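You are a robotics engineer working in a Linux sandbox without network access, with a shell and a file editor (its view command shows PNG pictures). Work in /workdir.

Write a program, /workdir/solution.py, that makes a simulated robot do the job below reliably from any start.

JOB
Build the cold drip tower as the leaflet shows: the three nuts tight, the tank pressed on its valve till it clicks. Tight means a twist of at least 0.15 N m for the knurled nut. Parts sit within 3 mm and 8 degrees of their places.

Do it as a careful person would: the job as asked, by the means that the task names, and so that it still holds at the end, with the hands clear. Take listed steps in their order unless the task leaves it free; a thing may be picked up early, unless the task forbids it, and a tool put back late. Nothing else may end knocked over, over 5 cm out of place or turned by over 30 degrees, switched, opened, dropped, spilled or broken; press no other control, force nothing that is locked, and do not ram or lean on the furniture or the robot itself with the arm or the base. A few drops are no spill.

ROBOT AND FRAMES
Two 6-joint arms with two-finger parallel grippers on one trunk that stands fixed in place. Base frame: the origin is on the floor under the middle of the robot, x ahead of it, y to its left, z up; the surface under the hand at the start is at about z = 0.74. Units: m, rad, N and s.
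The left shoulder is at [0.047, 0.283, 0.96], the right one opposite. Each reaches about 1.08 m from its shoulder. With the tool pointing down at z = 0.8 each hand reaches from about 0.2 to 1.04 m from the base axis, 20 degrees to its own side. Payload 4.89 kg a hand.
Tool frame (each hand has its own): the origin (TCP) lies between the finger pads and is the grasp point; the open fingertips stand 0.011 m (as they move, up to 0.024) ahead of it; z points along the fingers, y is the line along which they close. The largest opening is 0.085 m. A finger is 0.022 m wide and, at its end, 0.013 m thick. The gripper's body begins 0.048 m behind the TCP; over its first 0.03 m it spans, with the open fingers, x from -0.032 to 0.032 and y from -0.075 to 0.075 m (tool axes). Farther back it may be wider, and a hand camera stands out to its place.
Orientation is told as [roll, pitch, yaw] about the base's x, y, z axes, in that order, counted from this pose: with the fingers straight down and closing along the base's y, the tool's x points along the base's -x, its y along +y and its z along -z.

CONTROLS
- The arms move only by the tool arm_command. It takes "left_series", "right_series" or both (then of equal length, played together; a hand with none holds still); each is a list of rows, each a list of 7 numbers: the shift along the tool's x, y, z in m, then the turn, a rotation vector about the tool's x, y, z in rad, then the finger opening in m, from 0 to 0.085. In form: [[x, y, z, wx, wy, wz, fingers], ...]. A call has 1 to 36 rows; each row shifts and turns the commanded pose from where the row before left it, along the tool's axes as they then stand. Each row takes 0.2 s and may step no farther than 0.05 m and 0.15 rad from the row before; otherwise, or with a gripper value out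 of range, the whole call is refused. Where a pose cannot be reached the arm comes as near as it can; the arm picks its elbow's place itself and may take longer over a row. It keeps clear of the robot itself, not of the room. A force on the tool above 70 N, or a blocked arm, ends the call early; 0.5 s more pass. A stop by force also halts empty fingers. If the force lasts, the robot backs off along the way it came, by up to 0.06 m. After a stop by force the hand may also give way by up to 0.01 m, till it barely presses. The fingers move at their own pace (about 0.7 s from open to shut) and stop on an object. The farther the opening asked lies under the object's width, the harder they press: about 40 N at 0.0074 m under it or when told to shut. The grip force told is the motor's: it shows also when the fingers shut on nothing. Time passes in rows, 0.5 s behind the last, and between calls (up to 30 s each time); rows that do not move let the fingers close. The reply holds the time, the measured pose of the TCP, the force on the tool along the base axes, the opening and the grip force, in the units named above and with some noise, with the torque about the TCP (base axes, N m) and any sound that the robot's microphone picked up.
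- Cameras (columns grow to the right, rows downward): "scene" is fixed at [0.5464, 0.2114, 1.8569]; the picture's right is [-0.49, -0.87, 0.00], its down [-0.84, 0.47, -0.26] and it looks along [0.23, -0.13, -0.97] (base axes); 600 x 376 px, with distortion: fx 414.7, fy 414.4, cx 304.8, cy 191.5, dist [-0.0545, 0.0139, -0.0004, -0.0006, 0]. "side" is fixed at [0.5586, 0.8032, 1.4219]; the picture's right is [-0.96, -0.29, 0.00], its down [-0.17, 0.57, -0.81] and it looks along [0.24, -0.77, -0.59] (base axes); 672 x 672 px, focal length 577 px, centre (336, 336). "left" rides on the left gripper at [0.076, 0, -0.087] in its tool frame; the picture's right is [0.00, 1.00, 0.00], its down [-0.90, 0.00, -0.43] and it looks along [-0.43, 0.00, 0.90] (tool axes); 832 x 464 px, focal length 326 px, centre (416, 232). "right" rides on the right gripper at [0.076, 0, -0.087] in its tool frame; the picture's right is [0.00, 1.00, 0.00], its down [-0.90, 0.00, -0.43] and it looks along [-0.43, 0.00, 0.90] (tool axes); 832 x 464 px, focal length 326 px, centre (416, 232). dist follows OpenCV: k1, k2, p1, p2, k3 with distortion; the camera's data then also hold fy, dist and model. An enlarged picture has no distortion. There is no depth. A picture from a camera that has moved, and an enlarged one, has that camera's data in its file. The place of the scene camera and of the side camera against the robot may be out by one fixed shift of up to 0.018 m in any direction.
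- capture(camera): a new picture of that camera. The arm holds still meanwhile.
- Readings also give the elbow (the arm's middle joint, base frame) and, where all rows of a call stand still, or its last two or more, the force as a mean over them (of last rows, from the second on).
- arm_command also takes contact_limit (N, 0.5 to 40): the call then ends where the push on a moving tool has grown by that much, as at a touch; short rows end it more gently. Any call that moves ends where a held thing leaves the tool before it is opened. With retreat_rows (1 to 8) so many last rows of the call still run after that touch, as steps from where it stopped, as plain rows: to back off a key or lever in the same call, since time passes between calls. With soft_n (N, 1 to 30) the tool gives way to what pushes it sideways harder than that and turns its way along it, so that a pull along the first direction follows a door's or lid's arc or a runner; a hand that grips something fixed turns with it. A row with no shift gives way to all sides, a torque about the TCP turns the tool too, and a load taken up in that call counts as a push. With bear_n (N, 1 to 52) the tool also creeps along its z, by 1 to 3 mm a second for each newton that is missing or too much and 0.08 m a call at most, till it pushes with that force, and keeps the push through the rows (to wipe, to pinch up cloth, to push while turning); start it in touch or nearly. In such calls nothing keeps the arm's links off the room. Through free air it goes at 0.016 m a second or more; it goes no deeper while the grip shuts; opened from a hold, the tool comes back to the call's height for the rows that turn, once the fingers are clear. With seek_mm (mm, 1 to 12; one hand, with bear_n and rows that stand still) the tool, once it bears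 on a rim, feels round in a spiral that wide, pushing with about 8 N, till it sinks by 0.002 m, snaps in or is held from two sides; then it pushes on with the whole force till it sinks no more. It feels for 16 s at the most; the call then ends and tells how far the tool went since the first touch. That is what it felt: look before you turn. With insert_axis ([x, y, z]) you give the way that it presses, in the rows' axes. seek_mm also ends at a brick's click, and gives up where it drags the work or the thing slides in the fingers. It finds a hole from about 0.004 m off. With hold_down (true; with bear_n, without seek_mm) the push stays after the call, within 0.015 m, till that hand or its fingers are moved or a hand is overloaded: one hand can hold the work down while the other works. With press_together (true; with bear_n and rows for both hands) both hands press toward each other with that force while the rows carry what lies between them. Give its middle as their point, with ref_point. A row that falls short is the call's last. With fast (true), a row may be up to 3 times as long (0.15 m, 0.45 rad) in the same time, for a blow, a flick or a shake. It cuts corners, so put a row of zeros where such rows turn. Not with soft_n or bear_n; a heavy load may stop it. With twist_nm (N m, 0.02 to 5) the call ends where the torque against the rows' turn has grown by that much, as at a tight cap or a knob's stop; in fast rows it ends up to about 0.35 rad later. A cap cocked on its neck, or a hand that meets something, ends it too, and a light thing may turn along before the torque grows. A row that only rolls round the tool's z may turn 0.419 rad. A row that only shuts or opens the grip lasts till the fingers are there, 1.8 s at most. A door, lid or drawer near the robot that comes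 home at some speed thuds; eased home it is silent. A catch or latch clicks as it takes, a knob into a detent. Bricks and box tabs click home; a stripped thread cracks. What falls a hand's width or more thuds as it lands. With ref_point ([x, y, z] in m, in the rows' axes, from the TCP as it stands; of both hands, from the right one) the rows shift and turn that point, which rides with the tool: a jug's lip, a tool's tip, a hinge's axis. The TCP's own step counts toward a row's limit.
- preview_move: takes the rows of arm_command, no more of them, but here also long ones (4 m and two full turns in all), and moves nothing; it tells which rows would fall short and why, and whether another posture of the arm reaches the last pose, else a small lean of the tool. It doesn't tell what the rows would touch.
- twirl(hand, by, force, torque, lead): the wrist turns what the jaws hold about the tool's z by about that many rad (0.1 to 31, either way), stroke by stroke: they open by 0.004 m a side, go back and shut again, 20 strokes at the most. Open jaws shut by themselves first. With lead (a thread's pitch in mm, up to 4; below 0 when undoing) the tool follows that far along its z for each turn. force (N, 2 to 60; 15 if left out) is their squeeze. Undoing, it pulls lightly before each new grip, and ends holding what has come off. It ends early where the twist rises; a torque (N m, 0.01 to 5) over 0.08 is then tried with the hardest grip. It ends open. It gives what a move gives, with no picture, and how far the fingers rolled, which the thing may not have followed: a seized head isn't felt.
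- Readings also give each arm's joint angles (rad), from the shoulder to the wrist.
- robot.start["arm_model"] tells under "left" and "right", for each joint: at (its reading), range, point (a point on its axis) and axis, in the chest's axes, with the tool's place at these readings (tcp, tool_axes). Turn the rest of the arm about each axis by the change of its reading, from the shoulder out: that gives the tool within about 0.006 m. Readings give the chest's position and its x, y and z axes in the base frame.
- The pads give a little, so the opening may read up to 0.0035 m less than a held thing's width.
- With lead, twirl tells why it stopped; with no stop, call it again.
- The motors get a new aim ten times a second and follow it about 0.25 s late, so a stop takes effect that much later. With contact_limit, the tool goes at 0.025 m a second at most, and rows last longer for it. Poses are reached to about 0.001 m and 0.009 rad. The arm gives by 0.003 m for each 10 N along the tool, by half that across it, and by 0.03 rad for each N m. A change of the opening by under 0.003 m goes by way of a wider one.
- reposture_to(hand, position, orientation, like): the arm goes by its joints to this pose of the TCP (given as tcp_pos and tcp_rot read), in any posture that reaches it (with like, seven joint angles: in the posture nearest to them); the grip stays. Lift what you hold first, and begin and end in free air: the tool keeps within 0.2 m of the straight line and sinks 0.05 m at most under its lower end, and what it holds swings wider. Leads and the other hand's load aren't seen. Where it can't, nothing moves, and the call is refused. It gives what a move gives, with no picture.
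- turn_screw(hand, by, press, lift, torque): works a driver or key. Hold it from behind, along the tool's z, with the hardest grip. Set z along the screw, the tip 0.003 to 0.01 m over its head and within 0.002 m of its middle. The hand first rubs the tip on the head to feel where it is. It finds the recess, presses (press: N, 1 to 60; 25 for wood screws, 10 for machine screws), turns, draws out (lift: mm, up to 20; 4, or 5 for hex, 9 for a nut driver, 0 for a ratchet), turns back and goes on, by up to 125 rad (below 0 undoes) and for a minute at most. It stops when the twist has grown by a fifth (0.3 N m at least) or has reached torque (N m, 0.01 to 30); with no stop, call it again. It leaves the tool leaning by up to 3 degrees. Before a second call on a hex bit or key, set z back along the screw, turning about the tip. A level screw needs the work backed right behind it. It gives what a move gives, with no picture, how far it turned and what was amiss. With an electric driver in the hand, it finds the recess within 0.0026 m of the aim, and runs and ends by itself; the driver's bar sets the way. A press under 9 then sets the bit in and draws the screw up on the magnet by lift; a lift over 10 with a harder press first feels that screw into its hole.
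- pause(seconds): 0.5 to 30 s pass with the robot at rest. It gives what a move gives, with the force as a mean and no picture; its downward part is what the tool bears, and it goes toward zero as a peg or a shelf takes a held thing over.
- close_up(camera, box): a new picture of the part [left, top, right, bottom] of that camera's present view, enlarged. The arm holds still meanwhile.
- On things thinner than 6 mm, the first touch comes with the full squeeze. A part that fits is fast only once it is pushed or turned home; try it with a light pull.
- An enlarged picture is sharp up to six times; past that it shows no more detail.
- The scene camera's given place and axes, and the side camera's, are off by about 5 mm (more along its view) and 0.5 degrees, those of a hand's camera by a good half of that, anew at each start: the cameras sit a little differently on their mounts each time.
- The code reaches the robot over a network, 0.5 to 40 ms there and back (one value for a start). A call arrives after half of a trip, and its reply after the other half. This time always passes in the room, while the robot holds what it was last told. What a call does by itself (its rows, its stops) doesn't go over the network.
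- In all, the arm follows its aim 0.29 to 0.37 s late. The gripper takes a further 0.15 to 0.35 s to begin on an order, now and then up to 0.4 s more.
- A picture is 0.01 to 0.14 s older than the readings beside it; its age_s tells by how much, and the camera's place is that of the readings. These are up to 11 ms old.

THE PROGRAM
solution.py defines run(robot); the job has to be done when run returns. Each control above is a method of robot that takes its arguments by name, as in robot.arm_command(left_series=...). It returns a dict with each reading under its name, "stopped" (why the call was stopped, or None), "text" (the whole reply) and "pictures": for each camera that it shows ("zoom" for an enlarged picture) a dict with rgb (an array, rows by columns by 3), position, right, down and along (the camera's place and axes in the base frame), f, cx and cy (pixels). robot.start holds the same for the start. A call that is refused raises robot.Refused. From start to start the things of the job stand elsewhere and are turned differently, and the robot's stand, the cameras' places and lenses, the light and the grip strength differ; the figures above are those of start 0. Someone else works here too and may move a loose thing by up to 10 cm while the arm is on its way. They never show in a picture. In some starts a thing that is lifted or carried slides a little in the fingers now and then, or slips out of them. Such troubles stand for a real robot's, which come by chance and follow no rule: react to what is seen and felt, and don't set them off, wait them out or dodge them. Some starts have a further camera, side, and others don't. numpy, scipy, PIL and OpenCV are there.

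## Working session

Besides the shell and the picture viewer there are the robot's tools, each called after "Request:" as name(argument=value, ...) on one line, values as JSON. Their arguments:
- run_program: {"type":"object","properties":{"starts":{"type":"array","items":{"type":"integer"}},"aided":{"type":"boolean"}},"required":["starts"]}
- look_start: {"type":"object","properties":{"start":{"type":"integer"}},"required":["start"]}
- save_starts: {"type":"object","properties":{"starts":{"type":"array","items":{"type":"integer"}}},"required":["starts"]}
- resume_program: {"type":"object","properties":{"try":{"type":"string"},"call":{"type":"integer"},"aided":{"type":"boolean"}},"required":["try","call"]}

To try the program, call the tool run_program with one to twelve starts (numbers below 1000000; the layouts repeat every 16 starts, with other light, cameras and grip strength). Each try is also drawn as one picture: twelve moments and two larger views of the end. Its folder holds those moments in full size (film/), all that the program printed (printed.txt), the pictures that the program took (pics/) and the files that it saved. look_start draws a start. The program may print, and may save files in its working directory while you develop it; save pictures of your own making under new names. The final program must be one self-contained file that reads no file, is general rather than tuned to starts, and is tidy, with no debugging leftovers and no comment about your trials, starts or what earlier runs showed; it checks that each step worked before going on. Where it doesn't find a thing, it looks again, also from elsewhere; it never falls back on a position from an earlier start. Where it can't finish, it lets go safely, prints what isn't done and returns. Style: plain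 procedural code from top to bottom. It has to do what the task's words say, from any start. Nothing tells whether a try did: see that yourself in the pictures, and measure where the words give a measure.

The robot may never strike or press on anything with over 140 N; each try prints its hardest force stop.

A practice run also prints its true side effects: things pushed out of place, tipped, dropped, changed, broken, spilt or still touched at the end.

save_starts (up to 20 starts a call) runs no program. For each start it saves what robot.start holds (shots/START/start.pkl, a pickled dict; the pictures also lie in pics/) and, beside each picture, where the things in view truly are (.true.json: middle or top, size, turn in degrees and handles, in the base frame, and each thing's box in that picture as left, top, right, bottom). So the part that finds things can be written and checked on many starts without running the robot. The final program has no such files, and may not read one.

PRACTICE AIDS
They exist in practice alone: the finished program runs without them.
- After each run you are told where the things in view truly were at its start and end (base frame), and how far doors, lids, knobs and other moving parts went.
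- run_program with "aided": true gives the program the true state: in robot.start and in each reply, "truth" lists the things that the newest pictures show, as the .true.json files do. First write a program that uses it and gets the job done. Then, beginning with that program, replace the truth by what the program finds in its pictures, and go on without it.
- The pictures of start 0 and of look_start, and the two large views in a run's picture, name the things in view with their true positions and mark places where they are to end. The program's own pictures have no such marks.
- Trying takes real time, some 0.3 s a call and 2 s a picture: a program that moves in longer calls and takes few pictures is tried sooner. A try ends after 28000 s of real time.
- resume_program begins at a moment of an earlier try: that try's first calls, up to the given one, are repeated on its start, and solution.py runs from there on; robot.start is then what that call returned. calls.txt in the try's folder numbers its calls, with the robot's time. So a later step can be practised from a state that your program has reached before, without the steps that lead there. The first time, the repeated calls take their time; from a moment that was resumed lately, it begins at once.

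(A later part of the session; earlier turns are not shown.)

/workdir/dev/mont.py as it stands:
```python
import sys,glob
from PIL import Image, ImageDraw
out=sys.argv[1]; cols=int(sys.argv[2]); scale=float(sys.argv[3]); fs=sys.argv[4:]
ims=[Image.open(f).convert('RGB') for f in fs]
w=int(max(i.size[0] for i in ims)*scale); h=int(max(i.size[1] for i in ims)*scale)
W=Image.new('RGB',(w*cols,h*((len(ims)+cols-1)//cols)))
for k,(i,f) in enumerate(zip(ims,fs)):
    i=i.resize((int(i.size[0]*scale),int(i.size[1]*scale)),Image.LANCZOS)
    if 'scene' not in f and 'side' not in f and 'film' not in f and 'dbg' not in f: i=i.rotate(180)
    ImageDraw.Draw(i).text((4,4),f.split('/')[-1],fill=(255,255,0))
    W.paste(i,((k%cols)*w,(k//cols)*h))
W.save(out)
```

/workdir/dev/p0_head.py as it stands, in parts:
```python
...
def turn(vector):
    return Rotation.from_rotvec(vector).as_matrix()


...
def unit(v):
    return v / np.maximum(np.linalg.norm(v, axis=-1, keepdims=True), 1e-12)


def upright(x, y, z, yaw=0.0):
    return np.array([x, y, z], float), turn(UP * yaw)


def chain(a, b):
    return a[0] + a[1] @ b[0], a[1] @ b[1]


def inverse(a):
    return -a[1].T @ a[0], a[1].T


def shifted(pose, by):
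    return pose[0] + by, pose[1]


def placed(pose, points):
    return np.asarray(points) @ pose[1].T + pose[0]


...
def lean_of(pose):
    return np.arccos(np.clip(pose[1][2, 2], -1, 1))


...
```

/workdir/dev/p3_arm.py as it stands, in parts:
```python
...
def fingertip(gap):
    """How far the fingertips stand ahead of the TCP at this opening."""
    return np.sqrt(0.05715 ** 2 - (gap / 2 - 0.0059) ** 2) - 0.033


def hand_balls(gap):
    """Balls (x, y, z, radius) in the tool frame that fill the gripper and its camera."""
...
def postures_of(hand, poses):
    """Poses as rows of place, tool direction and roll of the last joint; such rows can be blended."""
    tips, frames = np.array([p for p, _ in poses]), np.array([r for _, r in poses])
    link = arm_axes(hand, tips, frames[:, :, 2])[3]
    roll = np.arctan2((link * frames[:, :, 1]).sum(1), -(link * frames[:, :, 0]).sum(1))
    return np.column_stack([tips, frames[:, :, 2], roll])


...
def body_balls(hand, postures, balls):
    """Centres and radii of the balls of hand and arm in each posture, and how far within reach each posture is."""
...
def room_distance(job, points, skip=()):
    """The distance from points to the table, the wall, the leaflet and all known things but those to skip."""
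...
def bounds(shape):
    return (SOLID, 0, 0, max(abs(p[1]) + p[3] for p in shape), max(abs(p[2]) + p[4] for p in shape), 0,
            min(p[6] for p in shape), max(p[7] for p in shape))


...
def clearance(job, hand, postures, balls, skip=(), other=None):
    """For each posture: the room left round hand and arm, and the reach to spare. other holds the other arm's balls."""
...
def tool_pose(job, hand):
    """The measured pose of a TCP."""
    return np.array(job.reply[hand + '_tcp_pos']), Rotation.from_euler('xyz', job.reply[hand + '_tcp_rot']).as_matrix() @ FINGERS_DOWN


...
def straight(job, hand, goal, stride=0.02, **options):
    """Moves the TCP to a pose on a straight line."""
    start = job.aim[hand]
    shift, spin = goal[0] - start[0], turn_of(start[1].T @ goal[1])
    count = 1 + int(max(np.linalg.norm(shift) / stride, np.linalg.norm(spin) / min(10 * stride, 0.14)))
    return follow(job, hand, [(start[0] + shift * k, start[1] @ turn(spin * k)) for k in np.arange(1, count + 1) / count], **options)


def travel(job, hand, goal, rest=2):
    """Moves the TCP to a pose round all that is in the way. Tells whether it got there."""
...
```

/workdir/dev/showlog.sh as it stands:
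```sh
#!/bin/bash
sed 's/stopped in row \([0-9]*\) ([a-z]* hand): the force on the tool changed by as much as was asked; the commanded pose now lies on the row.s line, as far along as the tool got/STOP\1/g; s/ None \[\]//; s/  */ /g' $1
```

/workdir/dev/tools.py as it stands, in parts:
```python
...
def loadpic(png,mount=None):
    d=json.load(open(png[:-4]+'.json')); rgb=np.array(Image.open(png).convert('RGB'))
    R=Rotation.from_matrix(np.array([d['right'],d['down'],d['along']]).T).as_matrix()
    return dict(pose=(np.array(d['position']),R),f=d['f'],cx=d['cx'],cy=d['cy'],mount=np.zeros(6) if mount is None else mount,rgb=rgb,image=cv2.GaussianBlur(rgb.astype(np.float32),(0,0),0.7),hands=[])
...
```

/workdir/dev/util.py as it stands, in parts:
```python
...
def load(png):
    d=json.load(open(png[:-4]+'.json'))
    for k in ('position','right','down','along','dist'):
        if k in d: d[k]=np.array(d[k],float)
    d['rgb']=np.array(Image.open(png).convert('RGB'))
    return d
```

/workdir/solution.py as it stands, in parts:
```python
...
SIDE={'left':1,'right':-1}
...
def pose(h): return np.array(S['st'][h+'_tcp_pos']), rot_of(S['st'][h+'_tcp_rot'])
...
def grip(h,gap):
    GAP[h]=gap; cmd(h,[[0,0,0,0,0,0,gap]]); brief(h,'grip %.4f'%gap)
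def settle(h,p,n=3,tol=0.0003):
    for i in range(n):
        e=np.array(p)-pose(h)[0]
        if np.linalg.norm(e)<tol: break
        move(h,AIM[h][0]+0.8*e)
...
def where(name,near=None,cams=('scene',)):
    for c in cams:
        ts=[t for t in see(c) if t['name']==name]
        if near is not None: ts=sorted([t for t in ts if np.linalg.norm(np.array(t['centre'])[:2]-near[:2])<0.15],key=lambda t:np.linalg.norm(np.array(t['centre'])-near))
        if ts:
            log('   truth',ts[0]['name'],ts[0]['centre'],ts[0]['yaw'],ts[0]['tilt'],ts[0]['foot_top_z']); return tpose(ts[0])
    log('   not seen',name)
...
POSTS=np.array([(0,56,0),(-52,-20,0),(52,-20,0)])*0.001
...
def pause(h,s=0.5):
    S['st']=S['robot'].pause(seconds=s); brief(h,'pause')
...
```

```bash
cd /workdir; cat > dev/lib2.py <<'E'
import time
NAMES={'tower base':'base','coffee carafe':'carafe','filter cup':'cup','filter sieve':'sieve','shower plate':'plate','drip valve':'valve','tank lid':'lid','knurled nut':'nut'}
def log(*a):
    with open('log.txt','a') as f: print(*a,file=f)
def true_pose(t):
    n=NAMES.get(t['name'],t['name']); yaw=np.radians(t['yaw'])
    off={'base':15,'dark deck':18,'pale deck':18}.get(n,0)*MM
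    p=np.array([t['centre'][0],t['centre'][1],t['foot_top_z'][0]])-turn(UP*yaw)@[0,off,0]
    return n,(p,turn(UP*yaw))
def tool(yaw,tilt): return Rotation.from_euler('xyz',[0,-tilt,yaw]).as_matrix()@FINGERS_DOWN
def begin(robot):
    job=SimpleNamespace(robot=robot,reply=robot.start,things=[],aim={},gap={},mount={h:np.zeros(6) for h in SIDE})
    for h in SIDE: job.aim[h]=tool_pose(job,h); job.gap[h]=OPEN
    for t in robot.start.get('truth',[]):
        n,p=true_pose(t); job.things.append(SimpleNamespace(name=n,shape=SHAPES[n],pose=p,hand=None))
    return job
def brief(job,h,tag=''):
    st=job.reply
    extra=[l for l in st['text'].split('\n') if not l.startswith(('left_','right_','chest','time_s','left joints','right joints'))]
    p,R=tool_pose(job,h)
    log(tag,h[0],'t',st['time_s'],st[h+'_tcp_pos'],'err',np.round((p-job.aim[h][0])*1000,1),'F',st[h+'_wrist_force'],'T',st[h+'_wrist_torque'],'gap',st[h+'_finger_gap'],st[h+'_finger_force'],extra)
def tell(job,name,cams=('scene',),near=None):
    for c in cams:
        ts=[t for t in job.robot.capture(camera=c)['truth'] if NAMES.get(t['name'],t['name'])==name]
        if near is not None: ts=sorted([t for t in ts if np.linalg.norm(np.array(t['centre'])[:2]-near[:2])<0.15],key=lambda t:np.linalg.norm(np.array(t['centre'])-near))
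        if ts:
            log('   truth',ts[0]['name'],ts[0]['centre'],ts[0]['yaw'],ts[0]['tilt'],ts[0]['foot_top_z']); return true_pose(ts[0])[1]
    log('   not seen',name)
def named(job,n): return [t for t in job.things if t.name==n]
def pinch(at,heading,tilt,low,width):
    R=tool(heading,tilt)
    c=np.array([at[0],at[1],low+0.009*np.cos(tilt)+0.011*abs(np.sin(tilt))])
    return c-(fingertip(width)-0.009)*R[:,2],R
def zoom(job,h,P,mag):
    v=placed(inverse(chain(tool_pose(job,h),CAMERA)),P); u=416+326.4*v[0]/v[2]; w=232+326.4*v[1]/v[2]
    W=832/mag; H=464/mag
    l=np.clip(u-W/2,0,832-W); t=np.clip(w-H/2,0,464-H)
    return job.robot.close_up(camera=h,box=[int(l),int(t),int(l+W),int(t+H)])
def view_pose(P,yaw,tilt,dist,off=0.25):
    R=tool(yaw,tilt)
    a=unit(R@CAMERA[1]@np.array([0,-off,1]))
    return np.array(P)-a*dist-R@CAMERA[0],R
def go(job,h,g,tag='go'):
    ok=travel(job,h,g); brief(job,h,tag+' '+str(ok))
    if not ok: raise RuntimeError('no path')
E
cat > dev/e7.py <<'E'
def run(robot):
    job=begin(robot); h='left'
    deck=named(job,'pale deck')[0]
    go(job,'right',view_pose([0.72,0.33,0.78],1.9,0.8,0.36))
    for depth,edge,d,tilt in ((4,74,(0,1),0.785),(5,74,(0,1),0.785),(6,74,(0,1),0.785),(5,69,(1,0),0.785),(5,38,(0,-1),0.785)):
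        rc=np.sqrt(8.2**2-depth**2); d=np.array(d,float); w=(edge-rc)*MM
        op=w+2*(rc-3.7)*MM
        best=None
        for flip in (0,np.pi):
          for sg in (-1,1):
            g=chain(deck.pose,pinch(d*(edge+rc)/2*MM,np.arctan2(d[1],d[0])-np.pi/2+flip,sg*tilt,(10-depth)*MM,w))
            room,spare=clearance(job,h,postures_of(h,[g]),hand_balls(op),skip=[deck])
            sc=min(room[0],0.02)*10+min(spare[0],0.05)+0.02*(sg<0)
            if best is None or sc>best[0]: best=sc,g,(flip,sg)
        g=best[1]; log('=====',depth,edge,best[0],best[2])
        job.gap[h]=op
        go(job,h,shifted(g,UP*0.04))
        p=tell(job,'pale deck',(h,)); g=chain(p,chain(inverse(deck.pose),g)); deck.pose=p
        straight(job,h,shifted(g,UP*0.008),stride=0.01,rest=1); settle(job,h,shifted(g,UP*0.008))
        straight(job,h,shifted(job.aim[h],-UP*0.008),stride=0.001,contact_limit=3); brief(job,h,'down'); log('  at',np.round((tool_pose(job,h)[0]-g[0])*1000,1))
        zoom(job,h,p[0],3)
        grip(job,h,w-0.01); brief(job,h,'grip')
        straight(job,h,shifted(job.aim[h],UP*0.02),stride=0.003,rest=2); brief(job,h,'lift'); tell(job,'pale deck',(h,)); zoom(job,'right',p[0]+[0,0,0.02],3)
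        a=job.aim[h]
        for k in range(2):
            straight(job,h,shifted(a,[-0.03,0,0.0]),stride=0.03); straight(job,h,a,stride=0.03)
        job.reply=robot.pause(seconds=20); brief(job,h,'wait'); tell(job,'pale deck',(h,))
        straight(job,h,shifted(job.aim[h],-UP*0.022),stride=0.002,contact_limit=4); brief(job,h,'down')
        grip(job,h,op); straight(job,h,shifted(job.aim[h],UP*0.04),stride=0.005); deck.pose=tell(job,'pale deck',(h,))
E
cat dev/p[0-3]_*.py dev/lib2.py dev/e7.py > solution.py
```

```text
(no output)
```

Request:
run_program(starts=[0], aided=true)

```text
start 0: the program ran to its end; ended at 245 s after 115 calls; force stops 0; side effects: none; picture: runs/012_start0/film.png
truly, at the start (base frame, m): tower base middle [0.834, 0.031, 0.757], turned -79.0 degrees; dark leg middle [0.91, -0.179, 0.807], turned -88.0 degrees; pale leg middle [0.848, -0.181, 0.798], turned -88.0 degrees; dark leg middle [0.914, -0.258, 0.807], turned -88.0 degrees; pale leg middle [0.852, -0.261, 0.798], turned -88.0 degrees; dark leg middle [0.917, -0.338, 0.807], turned -88.0 degrees; pale leg middle [0.855, -0.341, 0.798], turned -88.0 degrees; dark deck middle [0.875, 0.33, 0.766], turned -90.0 degrees; pale deck middle [0.725, 0.33, 0.766], turned -90.0 degrees; coffee carafe middle [0.726, -0.363, 0.783], turned -49.0 degrees; filter cup middle [1.045, -0.066, 0.773], turned -162.0 degrees; filter sieve middle [0.695, -0.001, 0.767], turned -128.0 degrees; shower plate middle [0.64, 0.092, 0.751], turned 161.0 degrees; drip valve middle [0.93, -0.461, 0.761], turned -33.0 degrees; tank lid middle [0.675, -0.27, 0.756], turned 45.0 degrees; knurled nut middle [0.827, 0.209, 0.753], turned 39.0 degrees
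truly, at the end (base frame, m): tower base middle [0.834, 0.031, 0.757], turned -79.0 degrees; dark leg middle [0.91, -0.179, 0.807], turned -88.0 degrees; pale leg middle [0.848, -0.181, 0.798], turned -88.0 degrees; dark leg middle [0.914, -0.258, 0.807], turned -88.0 degrees; pale leg middle [0.852, -0.261, 0.798], turned -88.0 degrees; dark leg middle [0.917, -0.338, 0.807], turned -88.0 degrees; pale leg middle [0.855, -0.341, 0.798], turned -88.0 degrees; dark deck middle [0.875, 0.33, 0.766], turned -90.0 degrees; pale deck middle [0.722, 0.333, 0.766], turned -92.0 degrees; coffee carafe middle [0.726, -0.363, 0.783], turned -49.0 degrees; filter cup middle [1.045, -0.066, 0.773], turned -162.0 degrees; filter sieve middle [0.695, -0.001, 0.767], turned -128.0 degrees; shower plate middle [0.64, 0.092, 0.751], turned 161.0 degrees; drip valve middle [0.93, -0.461, 0.761], turned -33.0 degrees; tank lid middle [0.675, -0.27, 0.756], turned 45.0 degrees; knurled nut middle [0.827, 0.209, 0.753], turned 39.0 degrees
```

```bash
cd /workdir; dev/showlog.sh runs/012_start0/log.txt | cut -c1-250
```

```text
go True r t 4.8 [0.7804, 0.1512, 0.9679] err [-0.2 -1.3 -1.5] F [0.3, -0.5, 0.1] T [0.0, 0.02, 0.0] gap 0.0855 0.1 []
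===== 4 74 0.26581612578570885 (3.141592653589793, -1)
go True l t 10.6 [0.7471, 0.3353, 0.8275] err [-0.5 -0.4 0.6] F [-0.8, 0.2, 0.7] T [0.0, -0.01, -0.03] gap 0.0742 0.0 []
 truth pale deck [0.725, 0.33, 0.766] -90.0 0 [0.761, 0.771]
down l t 20.0 [0.7465, 0.336, 0.7888] err [0. 0. 0.] F [0.4, -0.3, 0.8] T [-0.02, 0.03, -0.01] gap 0.0742 0.2 ["STOP9"]
 at [-1.1 0.3 1.9]
grip l t 22.1 [0.7466, 0.3362, 0.7892] err [0.1 0.2 0.4] F [-0.3, -0.2, 0.2] T [-0.03, -0.05, -0.01] gap 0.0642 39.5 []
lift l t 24.5 [0.7468, 0.3362, 0.8085] err [ 0.3 0.2 -0.3] F [-0.3, 0.3, -1.3] T [0.02, -0.02, 0.01] gap 0.0642 38.7 []
 truth pale deck [0.723, 0.33, 0.785] -91.0 0 [0.78, 0.79]
wait l t 49.3 [0.7461, 0.3356, 0.8086] err [-0.4 -0.4 -0.2] F [-1.0, -0.4, -1.5] T [0.0, -0.01, 0.0] gap 0.0642 38.8 []
 truth pale deck [0.722, 0.329, 0.785] -91.0 0 [0.78, 0.79]
down l t 52.5 [0.747, 0.3364, 0.7891] err [0. 0. 0.] F [0.3, -0.2, -0.1] T [-0.02, 0.06, 0.01] gap 0.0642 38.9 ["STOP12"]
 truth pale deck [0.723, 0.33, 0.766] -91.0 0 [0.761, 0.771]
===== 5 74 0.2665612173815015 (3.141592653589793, -1)
go True l t 57.9 [0.7455, 0.3349, 0.8258] err [ 0.2 -0.3 0.1] F [-0.6, -0.8, 0.2] T [0.02, 0.01, 0.03] gap 0.0735 0.1 []
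 truth pale deck [0.723, 0.33, 0.766] -91.0 0 [0.761, 0.771]
down l t 67.3 [0.7465, 0.3356, 0.7878] err [0. 0. 0.] F [0.4, -0.5, 0.8] T [-0.01, 0.09, 0.01] gap 0.0735 0.0 ["STOP9"]
 at [1.2 0.4 2.1]
grip l t 68.8 [0.7465, 0.3358, 0.7883] err [0. 0.2 0.5] F [-0.3, 0.2, 1.6] T [-0.03, 0.18, 0.05] gap 0.0646 31.4 []
lift l t 71.2 [0.7459, 0.3352, 0.8081] err [-0.6 -0.4 0.3] F [-0.5, -0.2, -0.3] T [0.03, -0.01, 0.04] gap 0.0646 30.8 []
 truth pale deck [0.722, 0.33, 0.786] -91.0 0 [0.78, 0.791]
wait l t 96.1 [0.7465, 0.336, 0.8065] err [ 0. 0.4 -1.3] F [0.7, 0.0, 0.0] T [0.02, -0.05, 0.03] gap 0.0646 31.1 []
 truth pale deck [0.723, 0.331, 0.784] -91.0 0 [0.779, 0.79]
down l t 99.2 [0.7463, 0.3352, 0.7883] err [0. 0. 0.] F [0.6, 0.3, 0.7] T [0.02, 0.14, -0.07] gap 0.0646 31.0 ["STOP12"]
 truth pale deck [0.722, 0.33, 0.766] -91.0 0 [0.761, 0.771]
===== 6 74 0.26658133608663415 (3.141592653589793, -1)
go True l t 105.7 [0.7444, 0.3347, 0.8238] err [ 0.5 -0.3 -0.8] F [0.5, 0.9, 0.1] T [0.02, -0.02, 0.0] gap 0.0728 0.1 []
 truth pale deck [0.722, 0.33, 0.766] -91.0 0 [0.761, 0.771]
down l t 112.6 [0.7441, 0.3354, 0.7886] err [0. 0. 0.] F [-0.5, 0.2, 0.4] T [0.0, 0.03, -0.01] gap 0.0728 0.1 ["STOP8"]
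 at [0.2 0.4 4. ]
grip l t 114.5 [0.744, 0.3354, 0.7891] err [-0.1 0. 0.5] F [-0.7, 0.4, 0.6] T [-0.05, -0.01, -0.05] gap 0.0645 24.0 []
lift l t 117.0 [0.7439, 0.3351, 0.808] err [-0.2 -0.3 -0.6] F [0.5, 0.0, -0.9] T [0.0, -0.03, -0.01] gap 0.0645 23.7 []
 truth pale deck [0.72, 0.33, 0.785] -92.0 0 [0.78, 0.79]
wait l t 141.8 [0.7442, 0.3363, 0.8085] err [ 0.1 0.9 -0.1] F [0.1, -0.6, -1.5] T [-0.01, 0.0, 0.01] gap 0.0645 23.4 []
 truth pale deck [0.721, 0.331, 0.786] -92.0 0 [0.78, 0.791]
down l t 145.0 [0.7445, 0.3354, 0.7889] err [0. 0. 0.] F [-0.8, -0.9, 0.6] T [-0.05, 0.03, -0.02] gap 0.0645 23.7 ["STOP12"]
 truth pale deck [0.721, 0.33, 0.766] -92.0 0 [0.761, 0.771]
===== 5 69 0.27 (3.141592653589793, -1)
go True l t 153.4 [0.7078, 0.292, 0.8265] err [-0.4 -0.7 -0.2] F [-0.6, -0.1, -0.2] T [-0.01, -0.01, 0.01] gap 0.0688 0.2 []
 truth pale deck [0.721, 0.33, 0.766] -92.0 0 [0.761, 0.771]
down l t 162.8 [0.7081, 0.2927, 0.7884] err [-0.4 -0.6 0.6] F [-0.4, -1.1, 1.8] T [0.07, 0.0, 0.02] gap 0.0688 0.0 []
 at [-0.1 0. 1.7]
grip l t 164.9 [0.7083, 0.2926, 0.7878] err [-0.2 -0.7 -0. ] F [0.6, 0.1, 0.4] T [0.01, -0.02, 0.02] gap 0.0606 38.7 []
lift l t 167.3 [0.7083, 0.2927, 0.8076] err [-0.2 -0.6 -0.2] F [0.5, 0.9, -0.8] T [-0.04, 0.04, 0.0] gap 0.0606 39.0 []
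 truth pale deck [0.722, 0.331, 0.786] -92.0 0 [0.781, 0.791]
wait l t 192.1 [0.7088, 0.2927, 0.808] err [ 0.3 -0.6 0.2] F [-0.2, 0.3, -1.1] T [-0.05, 0.02, -0.01] gap 0.0606 38.9 []
 truth pale deck [0.722, 0.331, 0.786] -92.0 0 [0.781, 0.791]
down l t 195.5 [0.7084, 0.293, 0.7877] err [0. 0. 0.] F [-0.2, -0.6, 0.6] T [0.02, 0.02, 0.0] gap 0.0606 39.3 ["STOP12"]
 truth pale deck [0.722, 0.331, 0.766] -92.0 0 [0.761, 0.771]
===== 5 38 0.26953274367481334 (0, -1)
go True l t 203.7 [0.6822, 0.3425, 0.829] err [ 0.1 -0. -1.3] F [1.0, 0.7, 0.2] T [-0.04, 0.01, -0.01] gap 0.0373 0.0 []
 truth pale deck [0.722, 0.331, 0.766] -92.0 0 [0.761, 0.771]
down l t 208.9 [0.6811, 0.342, 0.7906] err [-0.8 -0.5 -0.8] F [-0.2, 0.5, 0.1] T [-0.01, -0.01, 0.01] gap 0.0373 0.0 []
 at [-1. -0.5 0.3]
grip l t 210.2 [0.6812, 0.3421, 0.7909] err [-0.7 -0.4 -0.5] F [0.8, -0.9, 1.4] T [0.04, -0.02, 0.03] gap 0.0306 32.3 []
lift l t 212.7 [0.6819, 0.3426, 0.8108] err [-0. 0.1 -0.6] F [0.1, -1.2, -0.9] T [0.01, 0.08, 0.01] gap 0.0306 32.1 []
 truth pale deck [0.722, 0.333, 0.786] -92.0 0 [0.78, 0.791]
wait l t 237.6 [0.681, 0.3419, 0.8124] err [-0.9 -0.6 1. ] F [0.4, -0.1, -0.4] T [0.03, 0.04, -0.02] gap 0.0306 31.7 []
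 truth pale deck [0.722, 0.333, 0.788] -91.0 0 [0.782, 0.793]
down l t 240.8 [0.6815, 0.342, 0.7912] err [0. 0. 0.] F [1.1, -0.8, 0.5] T [-0.03, 0.04, -0.01] gap 0.0306 32.0 ["STOP12"]
 truth pale deck [0.722, 0.333, 0.766] -92.0 0 [0.761, 0.771]
```

```bash
cd /workdir; ls runs/012_start0/pics/*zoom.png | tr '\n' ' '; python3 dev/mont.py pics/m1.png 2 0.7 $(ls runs/012_start0/pics/*zoom.png | sed -n '1p;2p;7p;9p')
```

```text
runs/012_start0/pics/013_zoom.png runs/012_start0/pics/018_zoom.png runs/012_start0/pics/043_zoom.png runs/012_start0/pics/047_zoom.png runs/012_start0/pics/069_zoom.png runs/012_start0/pics/074_zoom.png runs/012_start0/pics/097_zoom.png runs/012_start0/pics/101_zoom.png runs/012_start0/pics/120_zoom.png runs/012_start0/pics/124_zoom.png 
```

View /workdir/pics/m1.png

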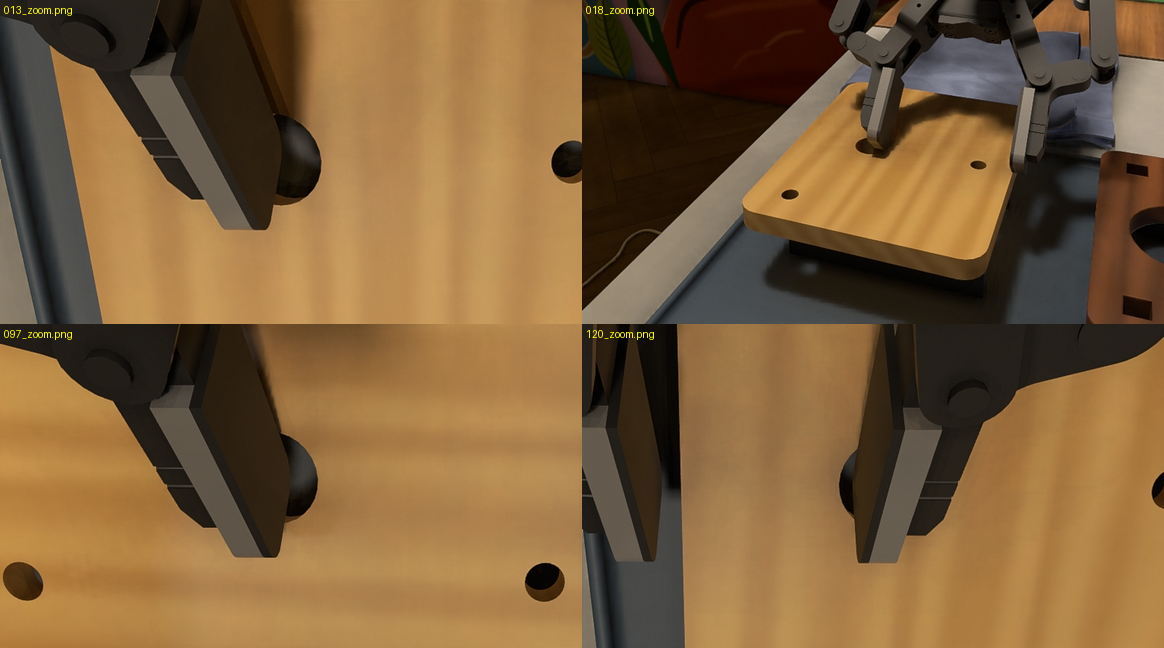

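```bash
cd /workdir; cat > dev/e8.py <<'E'
def run(robot):
    job=begin(robot); h='left'
    deck=named(job,'pale deck')[0]
    job.gap[h]=0.03
    for ax,ang in ((1,0),(1,20),(1,45),(0,15),(0,30),(0,45)):
        R=tool(0,0)@turn(EYE[ax]*np.radians(ang)*(-1 if ax==1 else 1))
        if ax==1: R=tool(1.57,-np.radians(ang))
        tipc=fingertip(0.03)*R[:,2]
        g=(np.array([0.74,0.33,0.80 if ax==1 else 0.81])-tipc,R)
        if ax==0: g=shifted(g,[0,0,0])
        go(job,h,g)
        straight(job,h,shifted(g,-UP*0.045),stride=0.0015,contact_limit=2)
        p,Rm=tool_pose(job,h); log('probe',ax,ang,'tip centre above deck',round(((p+fingertip(0.03)*Rm[:,2])[2]-0.771)*1000,2))
        straight(job,h,g,stride=0.01)
    for face,side in ((3.5,0),(5,0),(6.5,0),(5,2),(5,-2),(2,0)):
        op=0.071; R=deck.pose[1]@tool(np.pi/2,-0.785)
        corner=fingertip(op)*R[:,2]+0.011*R[:,0]*-np.sign(R[2,0])
        d=deck.pose[1][:,0]
        g=(deck.pose[0]+d*(face*MM+op/2)+deck.pose[1][:,1]*side*MM+UP*0.01-corner,R)
        job.gap[h]=op
        go(job,h,shifted(g,UP*0.02))
        straight(job,h,shifted(g,UP*0.003),stride=0.01,rest=1); settle(job,h,shifted(g,UP*0.003))
        straight(job,h,shifted(job.aim[h],-UP*0.012),stride=0.0006,contact_limit=2); log('hole',face,side,np.round((tool_pose(job,h)[0]-g[0])*1000,1))
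        straight(job,h,shifted(g,UP*0.02),stride=0.005)
        deck.pose=tell(job,'pale deck',(h,))
E
cat dev/p[0-3]_*.py dev/lib2.py dev/e8.py > solution.py
```

```text
(no output)
```

Request:
run_program(starts=[0], aided=true)

```text
start 0: the program ran to its end; ended at 127 s after 66 calls; force stops 0; side effects: none; picture: runs/013_start0/film.png
truly, at the start (base frame, m): tower base middle [0.834, 0.031, 0.757], turned -79.0 degrees; dark leg middle [0.91, -0.179, 0.807], turned -88.0 degrees; pale leg middle [0.848, -0.181, 0.798], turned -88.0 degrees; dark leg middle [0.914, -0.258, 0.807], turned -88.0 degrees; pale leg middle [0.852, -0.261, 0.798], turned -88.0 degrees; dark leg middle [0.917, -0.338, 0.807], turned -88.0 degrees; pale leg middle [0.855, -0.341, 0.798], turned -88.0 degrees; dark deck middle [0.875, 0.33, 0.766], turned -90.0 degrees; pale deck middle [0.725, 0.33, 0.766], turned -90.0 degrees; coffee carafe middle [0.726, -0.363, 0.783], turned -49.0 degrees; filter cup middle [1.045, -0.066, 0.773], turned -162.0 degrees; filter sieve middle [0.695, -0.001, 0.767], turned -128.0 degrees; shower plate middle [0.64, 0.092, 0.751], turned 161.0 degrees; drip valve middle [0.93, -0.461, 0.761], turned -33.0 degrees; tank lid middle [0.675, -0.27, 0.756], turned 45.0 degrees; knurled nut middle [0.827, 0.209, 0.753], turned 39.0 degrees
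truly, at the end (base frame, m): tower base middle [0.834, 0.031, 0.757], turned -79.0 degrees; dark leg middle [0.91, -0.179, 0.807], turned -88.0 degrees; pale leg middle [0.848, -0.181, 0.798], turned -88.0 degrees; dark leg middle [0.914, -0.258, 0.807], turned -88.0 degrees; pale leg middle [0.852, -0.261, 0.798], turned -88.0 degrees; dark leg middle [0.917, -0.338, 0.807], turned -88.0 degrees; pale leg middle [0.855, -0.341, 0.798], turned -88.0 degrees; dark deck middle [0.875, 0.33, 0.766], turned -90.0 degrees; pale deck middle [0.726, 0.334, 0.766], turned -91.0 degrees; coffee carafe middle [0.726, -0.363, 0.783], turned -49.0 degrees; filter cup middle [1.045, -0.066, 0.773], turned -162.0 degrees; filter sieve middle [0.695, -0.001, 0.767], turned -128.0 degrees; shower plate middle [0.64, 0.092, 0.751], turned 161.0 degrees; drip valve middle [0.93, -0.461, 0.761], turned -33.0 degrees; tank lid middle [0.675, -0.27, 0.756], turned 45.0 degrees; knurled nut middle [0.827, 0.209, 0.753], turned 39.0 degrees
```

```bash
cd /workdir; dev/showlog.sh runs/013_start0/log.txt | grep -v '^go True' | cut -c1-250
```

```text
probe 1 0 tip centre above deck 0.18
probe 1 20 tip centre above deck 3.75
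probe 1 45 tip centre above deck 7.87
probe 0 15 tip centre above deck 5.84
probe 0 30 tip centre above deck 12.0
probe 0 45 tip centre above deck 17.32
hole 3.5 0 [ 0.9 -0.1 -6.7]
 truth pale deck [0.726, 0.332, 0.766] -91.0 0 [0.761, 0.771]
hole 5 0 [ 0.6 0. -6.8]
 truth pale deck [0.727, 0.333, 0.766] -91.0 0 [0.761, 0.771]
hole 6.5 0 [-0. 0.5 -6.8]
 truth pale deck [0.727, 0.333, 0.766] -91.0 0 [0.761, 0.771]
hole 5 2 [ 0.3 -0. -3.6]
 truth pale deck [0.728, 0.334, 0.766] -91.0 0 [0.761, 0.771]
hole 5 -2 [-0.6 -0.9 -7. ]
 truth pale deck [0.726, 0.334, 0.766] -91.0 0 [0.761, 0.771]
hole 2 0 [-0.1 0.1 -0.5]
 truth pale deck [0.726, 0.334, 0.766] -91.0 0 [0.761, 0.771]
```

```bash
cd /workdir; cat > dev/t4.py <<'E'
exec(open('/workdir/dev/tools.py').read())
cal=pickle.load(open('/workdir/dev/cal.pkl','rb'))
print(type(cal), np.round(cal[0],4))
d='/workdir/runs/006_start0/pics/'
pics=[loadpic(d+f,cal[0][:6] if 'left' in f else cal[0][6:12]) for f in ('002_left.png','003_right.png','005_left.png','006_right.png')]
sd=json.load(open('/workdir/start0/pics/000_side.json'))
def ray(u,v,z):
    a=np.array(sd['along'])+np.array(sd['right'])*(u-sd['cx'])/sd['f']+np.array(sd['down'])*(v-sd['cy'])/sd['f']
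    return np.array(sd['position'])+a*(z-sd['position'][2])/a[2]
print(ray(282,428,0.755))
off=np.array([0.827,0.209,0.755])-ray(282,428,0.755)
for n,p in (('nut',ray(380,384,0.75)+off),('nut',ray(415,451,0.75)+off),('tank',[0.694,-0.118,0.74])):
    r=fit(pics,SHAPES[n],upright(p[0],p[1],0.74),[0.005,0.005,0.001,0,0,0]); print(n,np.round(p,3),np.round(r[0][0],4),r[1:])
E
python3 dev/t4.py
```

```text
<class 'dict'> [-2.100e-03 -1.900e-03  4.600e-03  2.000e-03  6.700e-03 -9.600e-03
  6.000e-04  3.000e-04  3.000e-03  3.600e-03  3.300e-03 -2.100e-03
  7.592e-01]
[0.83319968 0.2001801  0.755     ]
nut [0.703 0.054 0.75 ] [0.7024 0.0579 0.7396] (0.5822222222222222, 225)
nut [0.615 0.19  0.75 ] [0.6176 0.1946 0.7378] (0.8009478672985783, 211)
tank [ 0.694 -0.118  0.74 ] [ 0.6873 -0.1169  0.7369] (0.6855491329479769, 865)
```

```bash
cd /workdir; cat > dev/p5_grasp.py <<'E'
# ---------------------------------------------------------------- choosing how to hold a part

# the width between the fingers (for a deck: where the inner finger bears), the height of the pads' lowest corner,
# the tilts of the tool that suit the part, and in how many turns the part fits its place
GRIPS = {
    'base': (70.5, 20.8, (0, 12, 25, 40), 1),
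    'carafe': (57.5, 45, (0, 15, 30, 45), 24),
    'dark leg': (10, 101, (0, 15, 30, 45), 4),
    'dark deck': (20.9, 1, (0, 15, 30, 45), 1),
    'cup': (46, 38, (0, 15, 30, 45), 24),
    'sieve': (12, 46, (0, 15, 30, 45), 24),
    'plate': (14, 10, (0, 15, 30, 45), 24),
    'pale leg': (20, 58, (0, 15, 30, 45), 4),
    'pale deck': (6.8, 5.5, (45,), 1),
    'nut': (24, 6, (0, 15, 30, 45), 24),
    'valve': (32, 19.5, (0, 15, 30, 45), 24),
    'tank': (58, 45, (0, 15, 30, 45), 24),
    'lid': (14, 10.5, (0, 15, 30, 45), 24),
}
DECK_EDGES = (74, 69, 38, 69)


def tool_frame(heading, tilt):
    return turn(UP * heading) @ turn([0, -tilt, 0]) @ FINGERS_DOWN


def grasp_option(at, heading, tilt, low, width, slack, shift=0.0):
    """A way to hold a part: the tool's pose in the part's frame, the width held, and the opening to come down with."""
    frame = tool_frame(heading, tilt)
    middle = np.array([at[0], at[1], low + 0.011 * (np.cos(tilt) + abs(np.sin(tilt)))])
    return SimpleNamespace(pose=(middle - (fingertip(width) - 0.011) * frame[:, 2] + shift, frame),
                           tilt=tilt, width=width, opening=min(width + 2 * slack, OPEN))


def grasp_options(thing):
    """Round parts are held across their middle; a deck is held between its middle hole and an edge."""
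    width, low, tilts, _ = GRIPS[thing.name]
    tilts, options = np.radians(sorted(set(tilts) | {-tilt for tilt in tilts})), []
    for tilt in tilts:
        if 'deck' in thing.name:
            slack, shift = (2, 0.5) if thing.name == 'pale deck' else (5, 0)
            for quarter, edge in enumerate(DECK_EDGES):
                way = turn(UP * quarter * np.pi / 2)[:, 1] * MM
                options += [grasp_option(way * (edge + width) / 2, quarter * np.pi / 2 + flip, tilt, low * MM,
                                         (edge - width) * MM, slack * MM, way * shift) for flip in (0, np.pi)]
        else:
            count = 4 if thing.name == 'dark leg' else 24
            options += [grasp_option((0, 0), heading, tilt, low * MM, width * MM, (5 if thing.name == 'base' else 9) * MM)
                        for heading in np.arange(count) * 2 * np.pi / count]
    return options


def hover_height(thing):
    """How far over its grasp the open hand is well clear of the part."""
    return max(bounds(thing.shape)[7] - GRIPS[thing.name][1] * MM + 0.02, 0.045)


def pose_costs(job, hand, poses, opening, rise, skip, least=1.5 * MM):
    """How awkward each tool pose is, together with the way straight up from it; infinite where it can't be done."""
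    postures = postures_of(hand, [shifted(pose, UP * rise * k) for pose in poses for k in (0, 0.5, 1)])
    centres, radii, spare = body_balls(hand, postures, hand_balls(opening))
    spare = spare.reshape(-1, 3).min(1)
    costs, good = np.full(len(poses), np.inf), spare > 0.002
    if good.any():
        room = (room_distance(job, centres[np.repeat(good, 3)], skip) - radii).reshape(good.sum(), 3, -1)
        crowding = (np.clip(1 - room / 0.025, 0, 1) ** 2).max(1) @ np.where(radii > 0.008, 1.0, 0.03)
        cost = crowding + np.clip(1 - spare[good] / 0.035, 0, 1) + 0.1 * np.abs(postures[::3, 6][good])
        costs[good] = np.where((room - np.where(radii > 0.008, 4 * MM, 0)).min((1, 2)) > least, cost, np.inf)
    return costs


def best_placing(job, hand, thing, grasp, width, place):
    """The cost and the pose of the best of a part's turns at its place, when held with this tool pose."""
    poses = [chain(place.pose, upright(0, 0, 0, 2 * np.pi * k / place.turns)) for k in range(place.turns)]
    tools = [chain(pose, grasp) for pose in poses]
    costs = pose_costs(job, hand, tools, min(width + 0.008, OPEN), max(place.depth + 0.012, 0.03), [thing] + place.skip, -0.5 * MM)
    costs[[lean_of((None, -frame)) > place.tilt + 0.1 for _, frame in tools]] = np.inf
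    return costs.min(), poses[costs.argmin()]


def choose_grasp(job, thing, place, hands=('left', 'right')):
    """The hand and the grasp that suit both the part where it is and its place, or None."""
    options, best = grasp_options(thing), (np.inf, None)
    skip = [] if thing.name == 'base' else [thing]
    for hand in hands:
        costs = np.full(len(options), np.inf)
        for opening in {option.opening for option in options}:
            same = [k for k, option in enumerate(options) if option.opening == opening]
            poses = [chain(thing.pose, options[k].pose) for k in same]
            costs[same] = pose_costs(job, hand, poses, opening, hover_height(thing), skip, -0.5 * MM)
        costs += [abs(option.tilt) + 0.1 * (option.tilt < 0) for option in options]
        tried = set()
        for k in np.argsort(costs):
            if costs[k] >= best[0] or (place.turns == 24 and options[k].tilt in tried):
                continue
            tried.add(options[k].tilt)
            total = costs[k] + best_placing(job, hand, thing, options[k].pose, options[k].width, place)[0]
            if total < best[0]:
                best = total, (hand, options[k])
    return best[1]


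E
cat > dev/e9.py <<'E'
PARK={h:(np.array([0.52,0.36*s,1.05]),tool(0,0)) for h,s in SIDE.items()}
def pick(job,thing,place,hands=('left','right')):
    c=choose_grasp(job,thing,place,hands)
    if c is None: raise RuntimeError('no grasp '+thing.name)
    h,o=c; log('=====',thing.name,h,'tilt',round(np.degrees(o.tilt)),'w',o.width)
    if np.linalg.norm(job.aim[OTHER[h]][0]-PARK[OTHER[h]][0])>0.01: go(job,OTHER[h],PARK[OTHER[h]],'park')
    job.gap[h]=o.opening
    for k in range(3):
        g=chain(thing.pose,o.pose); go(job,h,shifted(g,UP*hover_height(thing)),'hover')
        p=tell(job,thing.name,(h,),near=thing.pose[0]) if not getattr(thing,'blind',0) else None
        if p is None: break
        d=np.linalg.norm(p[0]-thing.pose[0]); thing.pose=(p[0],p[1] if GRIPS[thing.name][3]<24 else thing.pose[1])
        if d<0.005: break
    g=chain(thing.pose,o.pose)
    straight(job,h,shifted(g,UP*0.008),stride=0.012,rest=1); settle(job,h,shifted(g,UP*0.008))
    straight(job,h,shifted(job.aim[h],-UP*0.008),stride=0.002,contact_limit=3); log('  at',np.round((tool_pose(job,h)[0]-g[0])*1000,1))
    grip(job,h,o.width-0.011); brief(job,h,'grip')
    now=tool_pose(job,h); thing.grasp=chain(inverse(now),thing.pose)
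    thing.grasp[0][1]+=inverse(o.pose)[0][1]-thing.grasp[0][1]
    thing.hand=h; thing.width=o.width
    straight(job,h,shifted(job.aim[h],UP*0.02),stride=0.005)
    return h
def carry(job,h,thing,place,off=(0,0,0)):
    _,pose=best_placing(job,h,thing,inverse(thing.grasp),thing.width,place)
    g=chain(shifted(pose,np.array(off)*MM),inverse(thing.grasp))
    go(job,h,shifted(g,UP*(place.depth+0.012)),'over')
    a=shifted(g,UP*(place.depth+0.003))
    straight(job,h,a,stride=0.005,rest=1); settle(job,h,a,thing.grasp[0])
    return pose,g
def lower(job,h,thing,place,pose,lim=6):
    straight(job,h,shifted(job.aim[h],-UP*(place.depth+0.007)),stride=0.002,contact_limit=lim); brief(job,h,'lower')
    log('  >>> off by',np.round((thing.pose[0]-pose[0])*1000,1))
def release(job,h,thing,pose):
    thing.hand=None; thing.pose=pose
    grip(job,h,thing.width+0.008); straight(job,h,shifted(job.aim[h],UP*min(0.035,hover_height(thing))),stride=0.008,rest=1)
    return tell(job,thing.name,(h,),near=pose[0])
def spot(base,x,y,z,depth,turns=24,tilt=1,skip=()):
    return SimpleNamespace(pose=chain(base.pose,upright(x*MM,y*MM,z*MM)),depth=depth*MM,turns=turns,tilt=tilt,skip=list(skip))
def fitin(job,thing,place,lim=6,off=(0,0,0)):
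    h=pick(job,thing,place); pose,g=carry(job,h,thing,place,off); lower(job,h,thing,place,pose,lim); return release(job,h,thing,pose)
def start0(robot):
    job=begin(robot)
    for n,p in (('nut',(0.7024,0.0579)),('nut',(0.6176,0.1946)),('tank',(0.6873,-0.1169))):
        job.things.append(SimpleNamespace(name=n,shape=SHAPES[n],pose=upright(*p,0.74),hand=None,blind=1))
    return job
E
cat > dev/e10.py <<'E'
def run(robot):
    job=start0(robot)
    base=named(job,'base')[0]
    base.pose=fitin(job,base,SimpleNamespace(pose=upright(0.772,0.075,0.74,-np.pi/2),depth=0.0,turns=1,tilt=1,skip=[]),lim=12)
    fitin(job,named(job,'carafe')[0],spot(base,0,0,20,6.5))
    for leg,at in zip(sorted(named(job,'dark leg'),key=lambda t:-t.pose[0][1]),POSTS): fitin(job,leg,spot(base,*at,20,14,4),lim=12)
    fitin(job,named(job,'dark deck')[0],spot(base,0,0,120,24,1))
    cup=named(job,'cup')[0]
    fitin(job,cup,spot(base,0,0,106,24))
    sieve=named(job,'sieve')[0]; pl=spot(base,0,0,118,54,tilt=0,skip=[cup])
    h=pick(job,sieve,pl); pose,g=carry(job,h,sieve,pl); pl.depth+=0.006; lower(job,h,sieve,pl,pose,3)
    sieve.width=0.008; release(job,h,sieve,pose)
    fitin(job,named(job,'plate')[0],spot(base,0,0,167,5),lim=4)
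    for leg,at in zip(sorted(named(job,'pale leg'),key=lambda t:-t.pose[0][1]),POSTS): fitin(job,leg,spot(base,*at,130,14,4),lim=12)
    fitin(job,named(job,'pale deck')[0],spot(base,0,0,215,22,1),lim=4)
    for h in SIDE: go(job,h,PARK[h],'park')
    pickle.dump([(t.name,t.pose) for t in job.things],open('things.pkl','wb'))
    robot.capture(camera='side')
E
(cat dev/p[0-5]_*.py; echo import pickle; cat dev/lib2.py dev/e9.py dev/e10.py) > solution.py
```

```text
(no output)
```

Request:
run_program(starts=[0], aided=true)

```text
start 0: the program ran to its end; ended at 460 s after 267 calls; force stops 0; side effects: none; picture: runs/014_start0/film.png
truly, at the start (base frame, m): tower base middle [0.834, 0.031, 0.757], turned -79.0 degrees; dark leg middle [0.91, -0.179, 0.807], turned -88.0 degrees; pale leg middle [0.848, -0.181, 0.798], turned -88.0 degrees; dark leg middle [0.914, -0.258, 0.807], turned -88.0 degrees; pale leg middle [0.852, -0.261, 0.798], turned -88.0 degrees; dark leg middle [0.917, -0.338, 0.807], turned -88.0 degrees; pale leg middle [0.855, -0.341, 0.798], turned -88.0 degrees; dark deck middle [0.875, 0.33, 0.766], turned -90.0 degrees; pale deck middle [0.725, 0.33, 0.766], turned -90.0 degrees; coffee carafe middle [0.726, -0.363, 0.783], turned -49.0 degrees; filter cup middle [1.045, -0.066, 0.773], turned -162.0 degrees; filter sieve middle [0.695, -0.001, 0.767], turned -128.0 degrees; shower plate middle [0.64, 0.092, 0.751], turned 161.0 degrees; drip valve middle [0.93, -0.461, 0.761], turned -33.0 degrees; tank lid middle [0.675, -0.27, 0.756], turned 45.0 degrees; knurled nut middle [0.827, 0.209, 0.753], turned 39.0 degrees
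truly, at the end (base frame, m): tower base middle [0.787, 0.075, 0.757], turned -90.0 degrees; dark leg middle [0.827, 0.075, 0.822], turned -90.0 degrees; pale leg middle [0.827, 0.075, 0.923], turned 0.0 degrees; dark leg middle [0.751, 0.127, 0.822], turned -90.0 degrees; pale leg middle [0.752, 0.127, 0.924], turned 0.0 degrees; dark leg middle [0.752, 0.023, 0.822], turned -90.0 degrees; pale leg middle [0.752, 0.024, 0.924], turned -89.0 degrees; dark deck middle [0.789, 0.075, 0.865], turned -90.0 degrees; pale deck middle [0.789, 0.076, 0.96], turned -89.0 degrees; coffee carafe middle [0.772, 0.075, 0.798], turned -15.0 degrees; filter cup middle [1.045, -0.066, 0.773], turned -162.0 degrees; filter sieve middle [0.772, 0.073, 0.791], turned 29.0 degrees; shower plate middle [0.77, 0.075, 0.876], turned 173.0 degrees; drip valve middle [0.93, -0.461, 0.761], turned -33.0 degrees; tank lid middle [0.675, -0.269, 0.756], turned 45.0 degrees; knurled nut middle [0.827, 0.209, 0.753], turned 39.0 degrees
```

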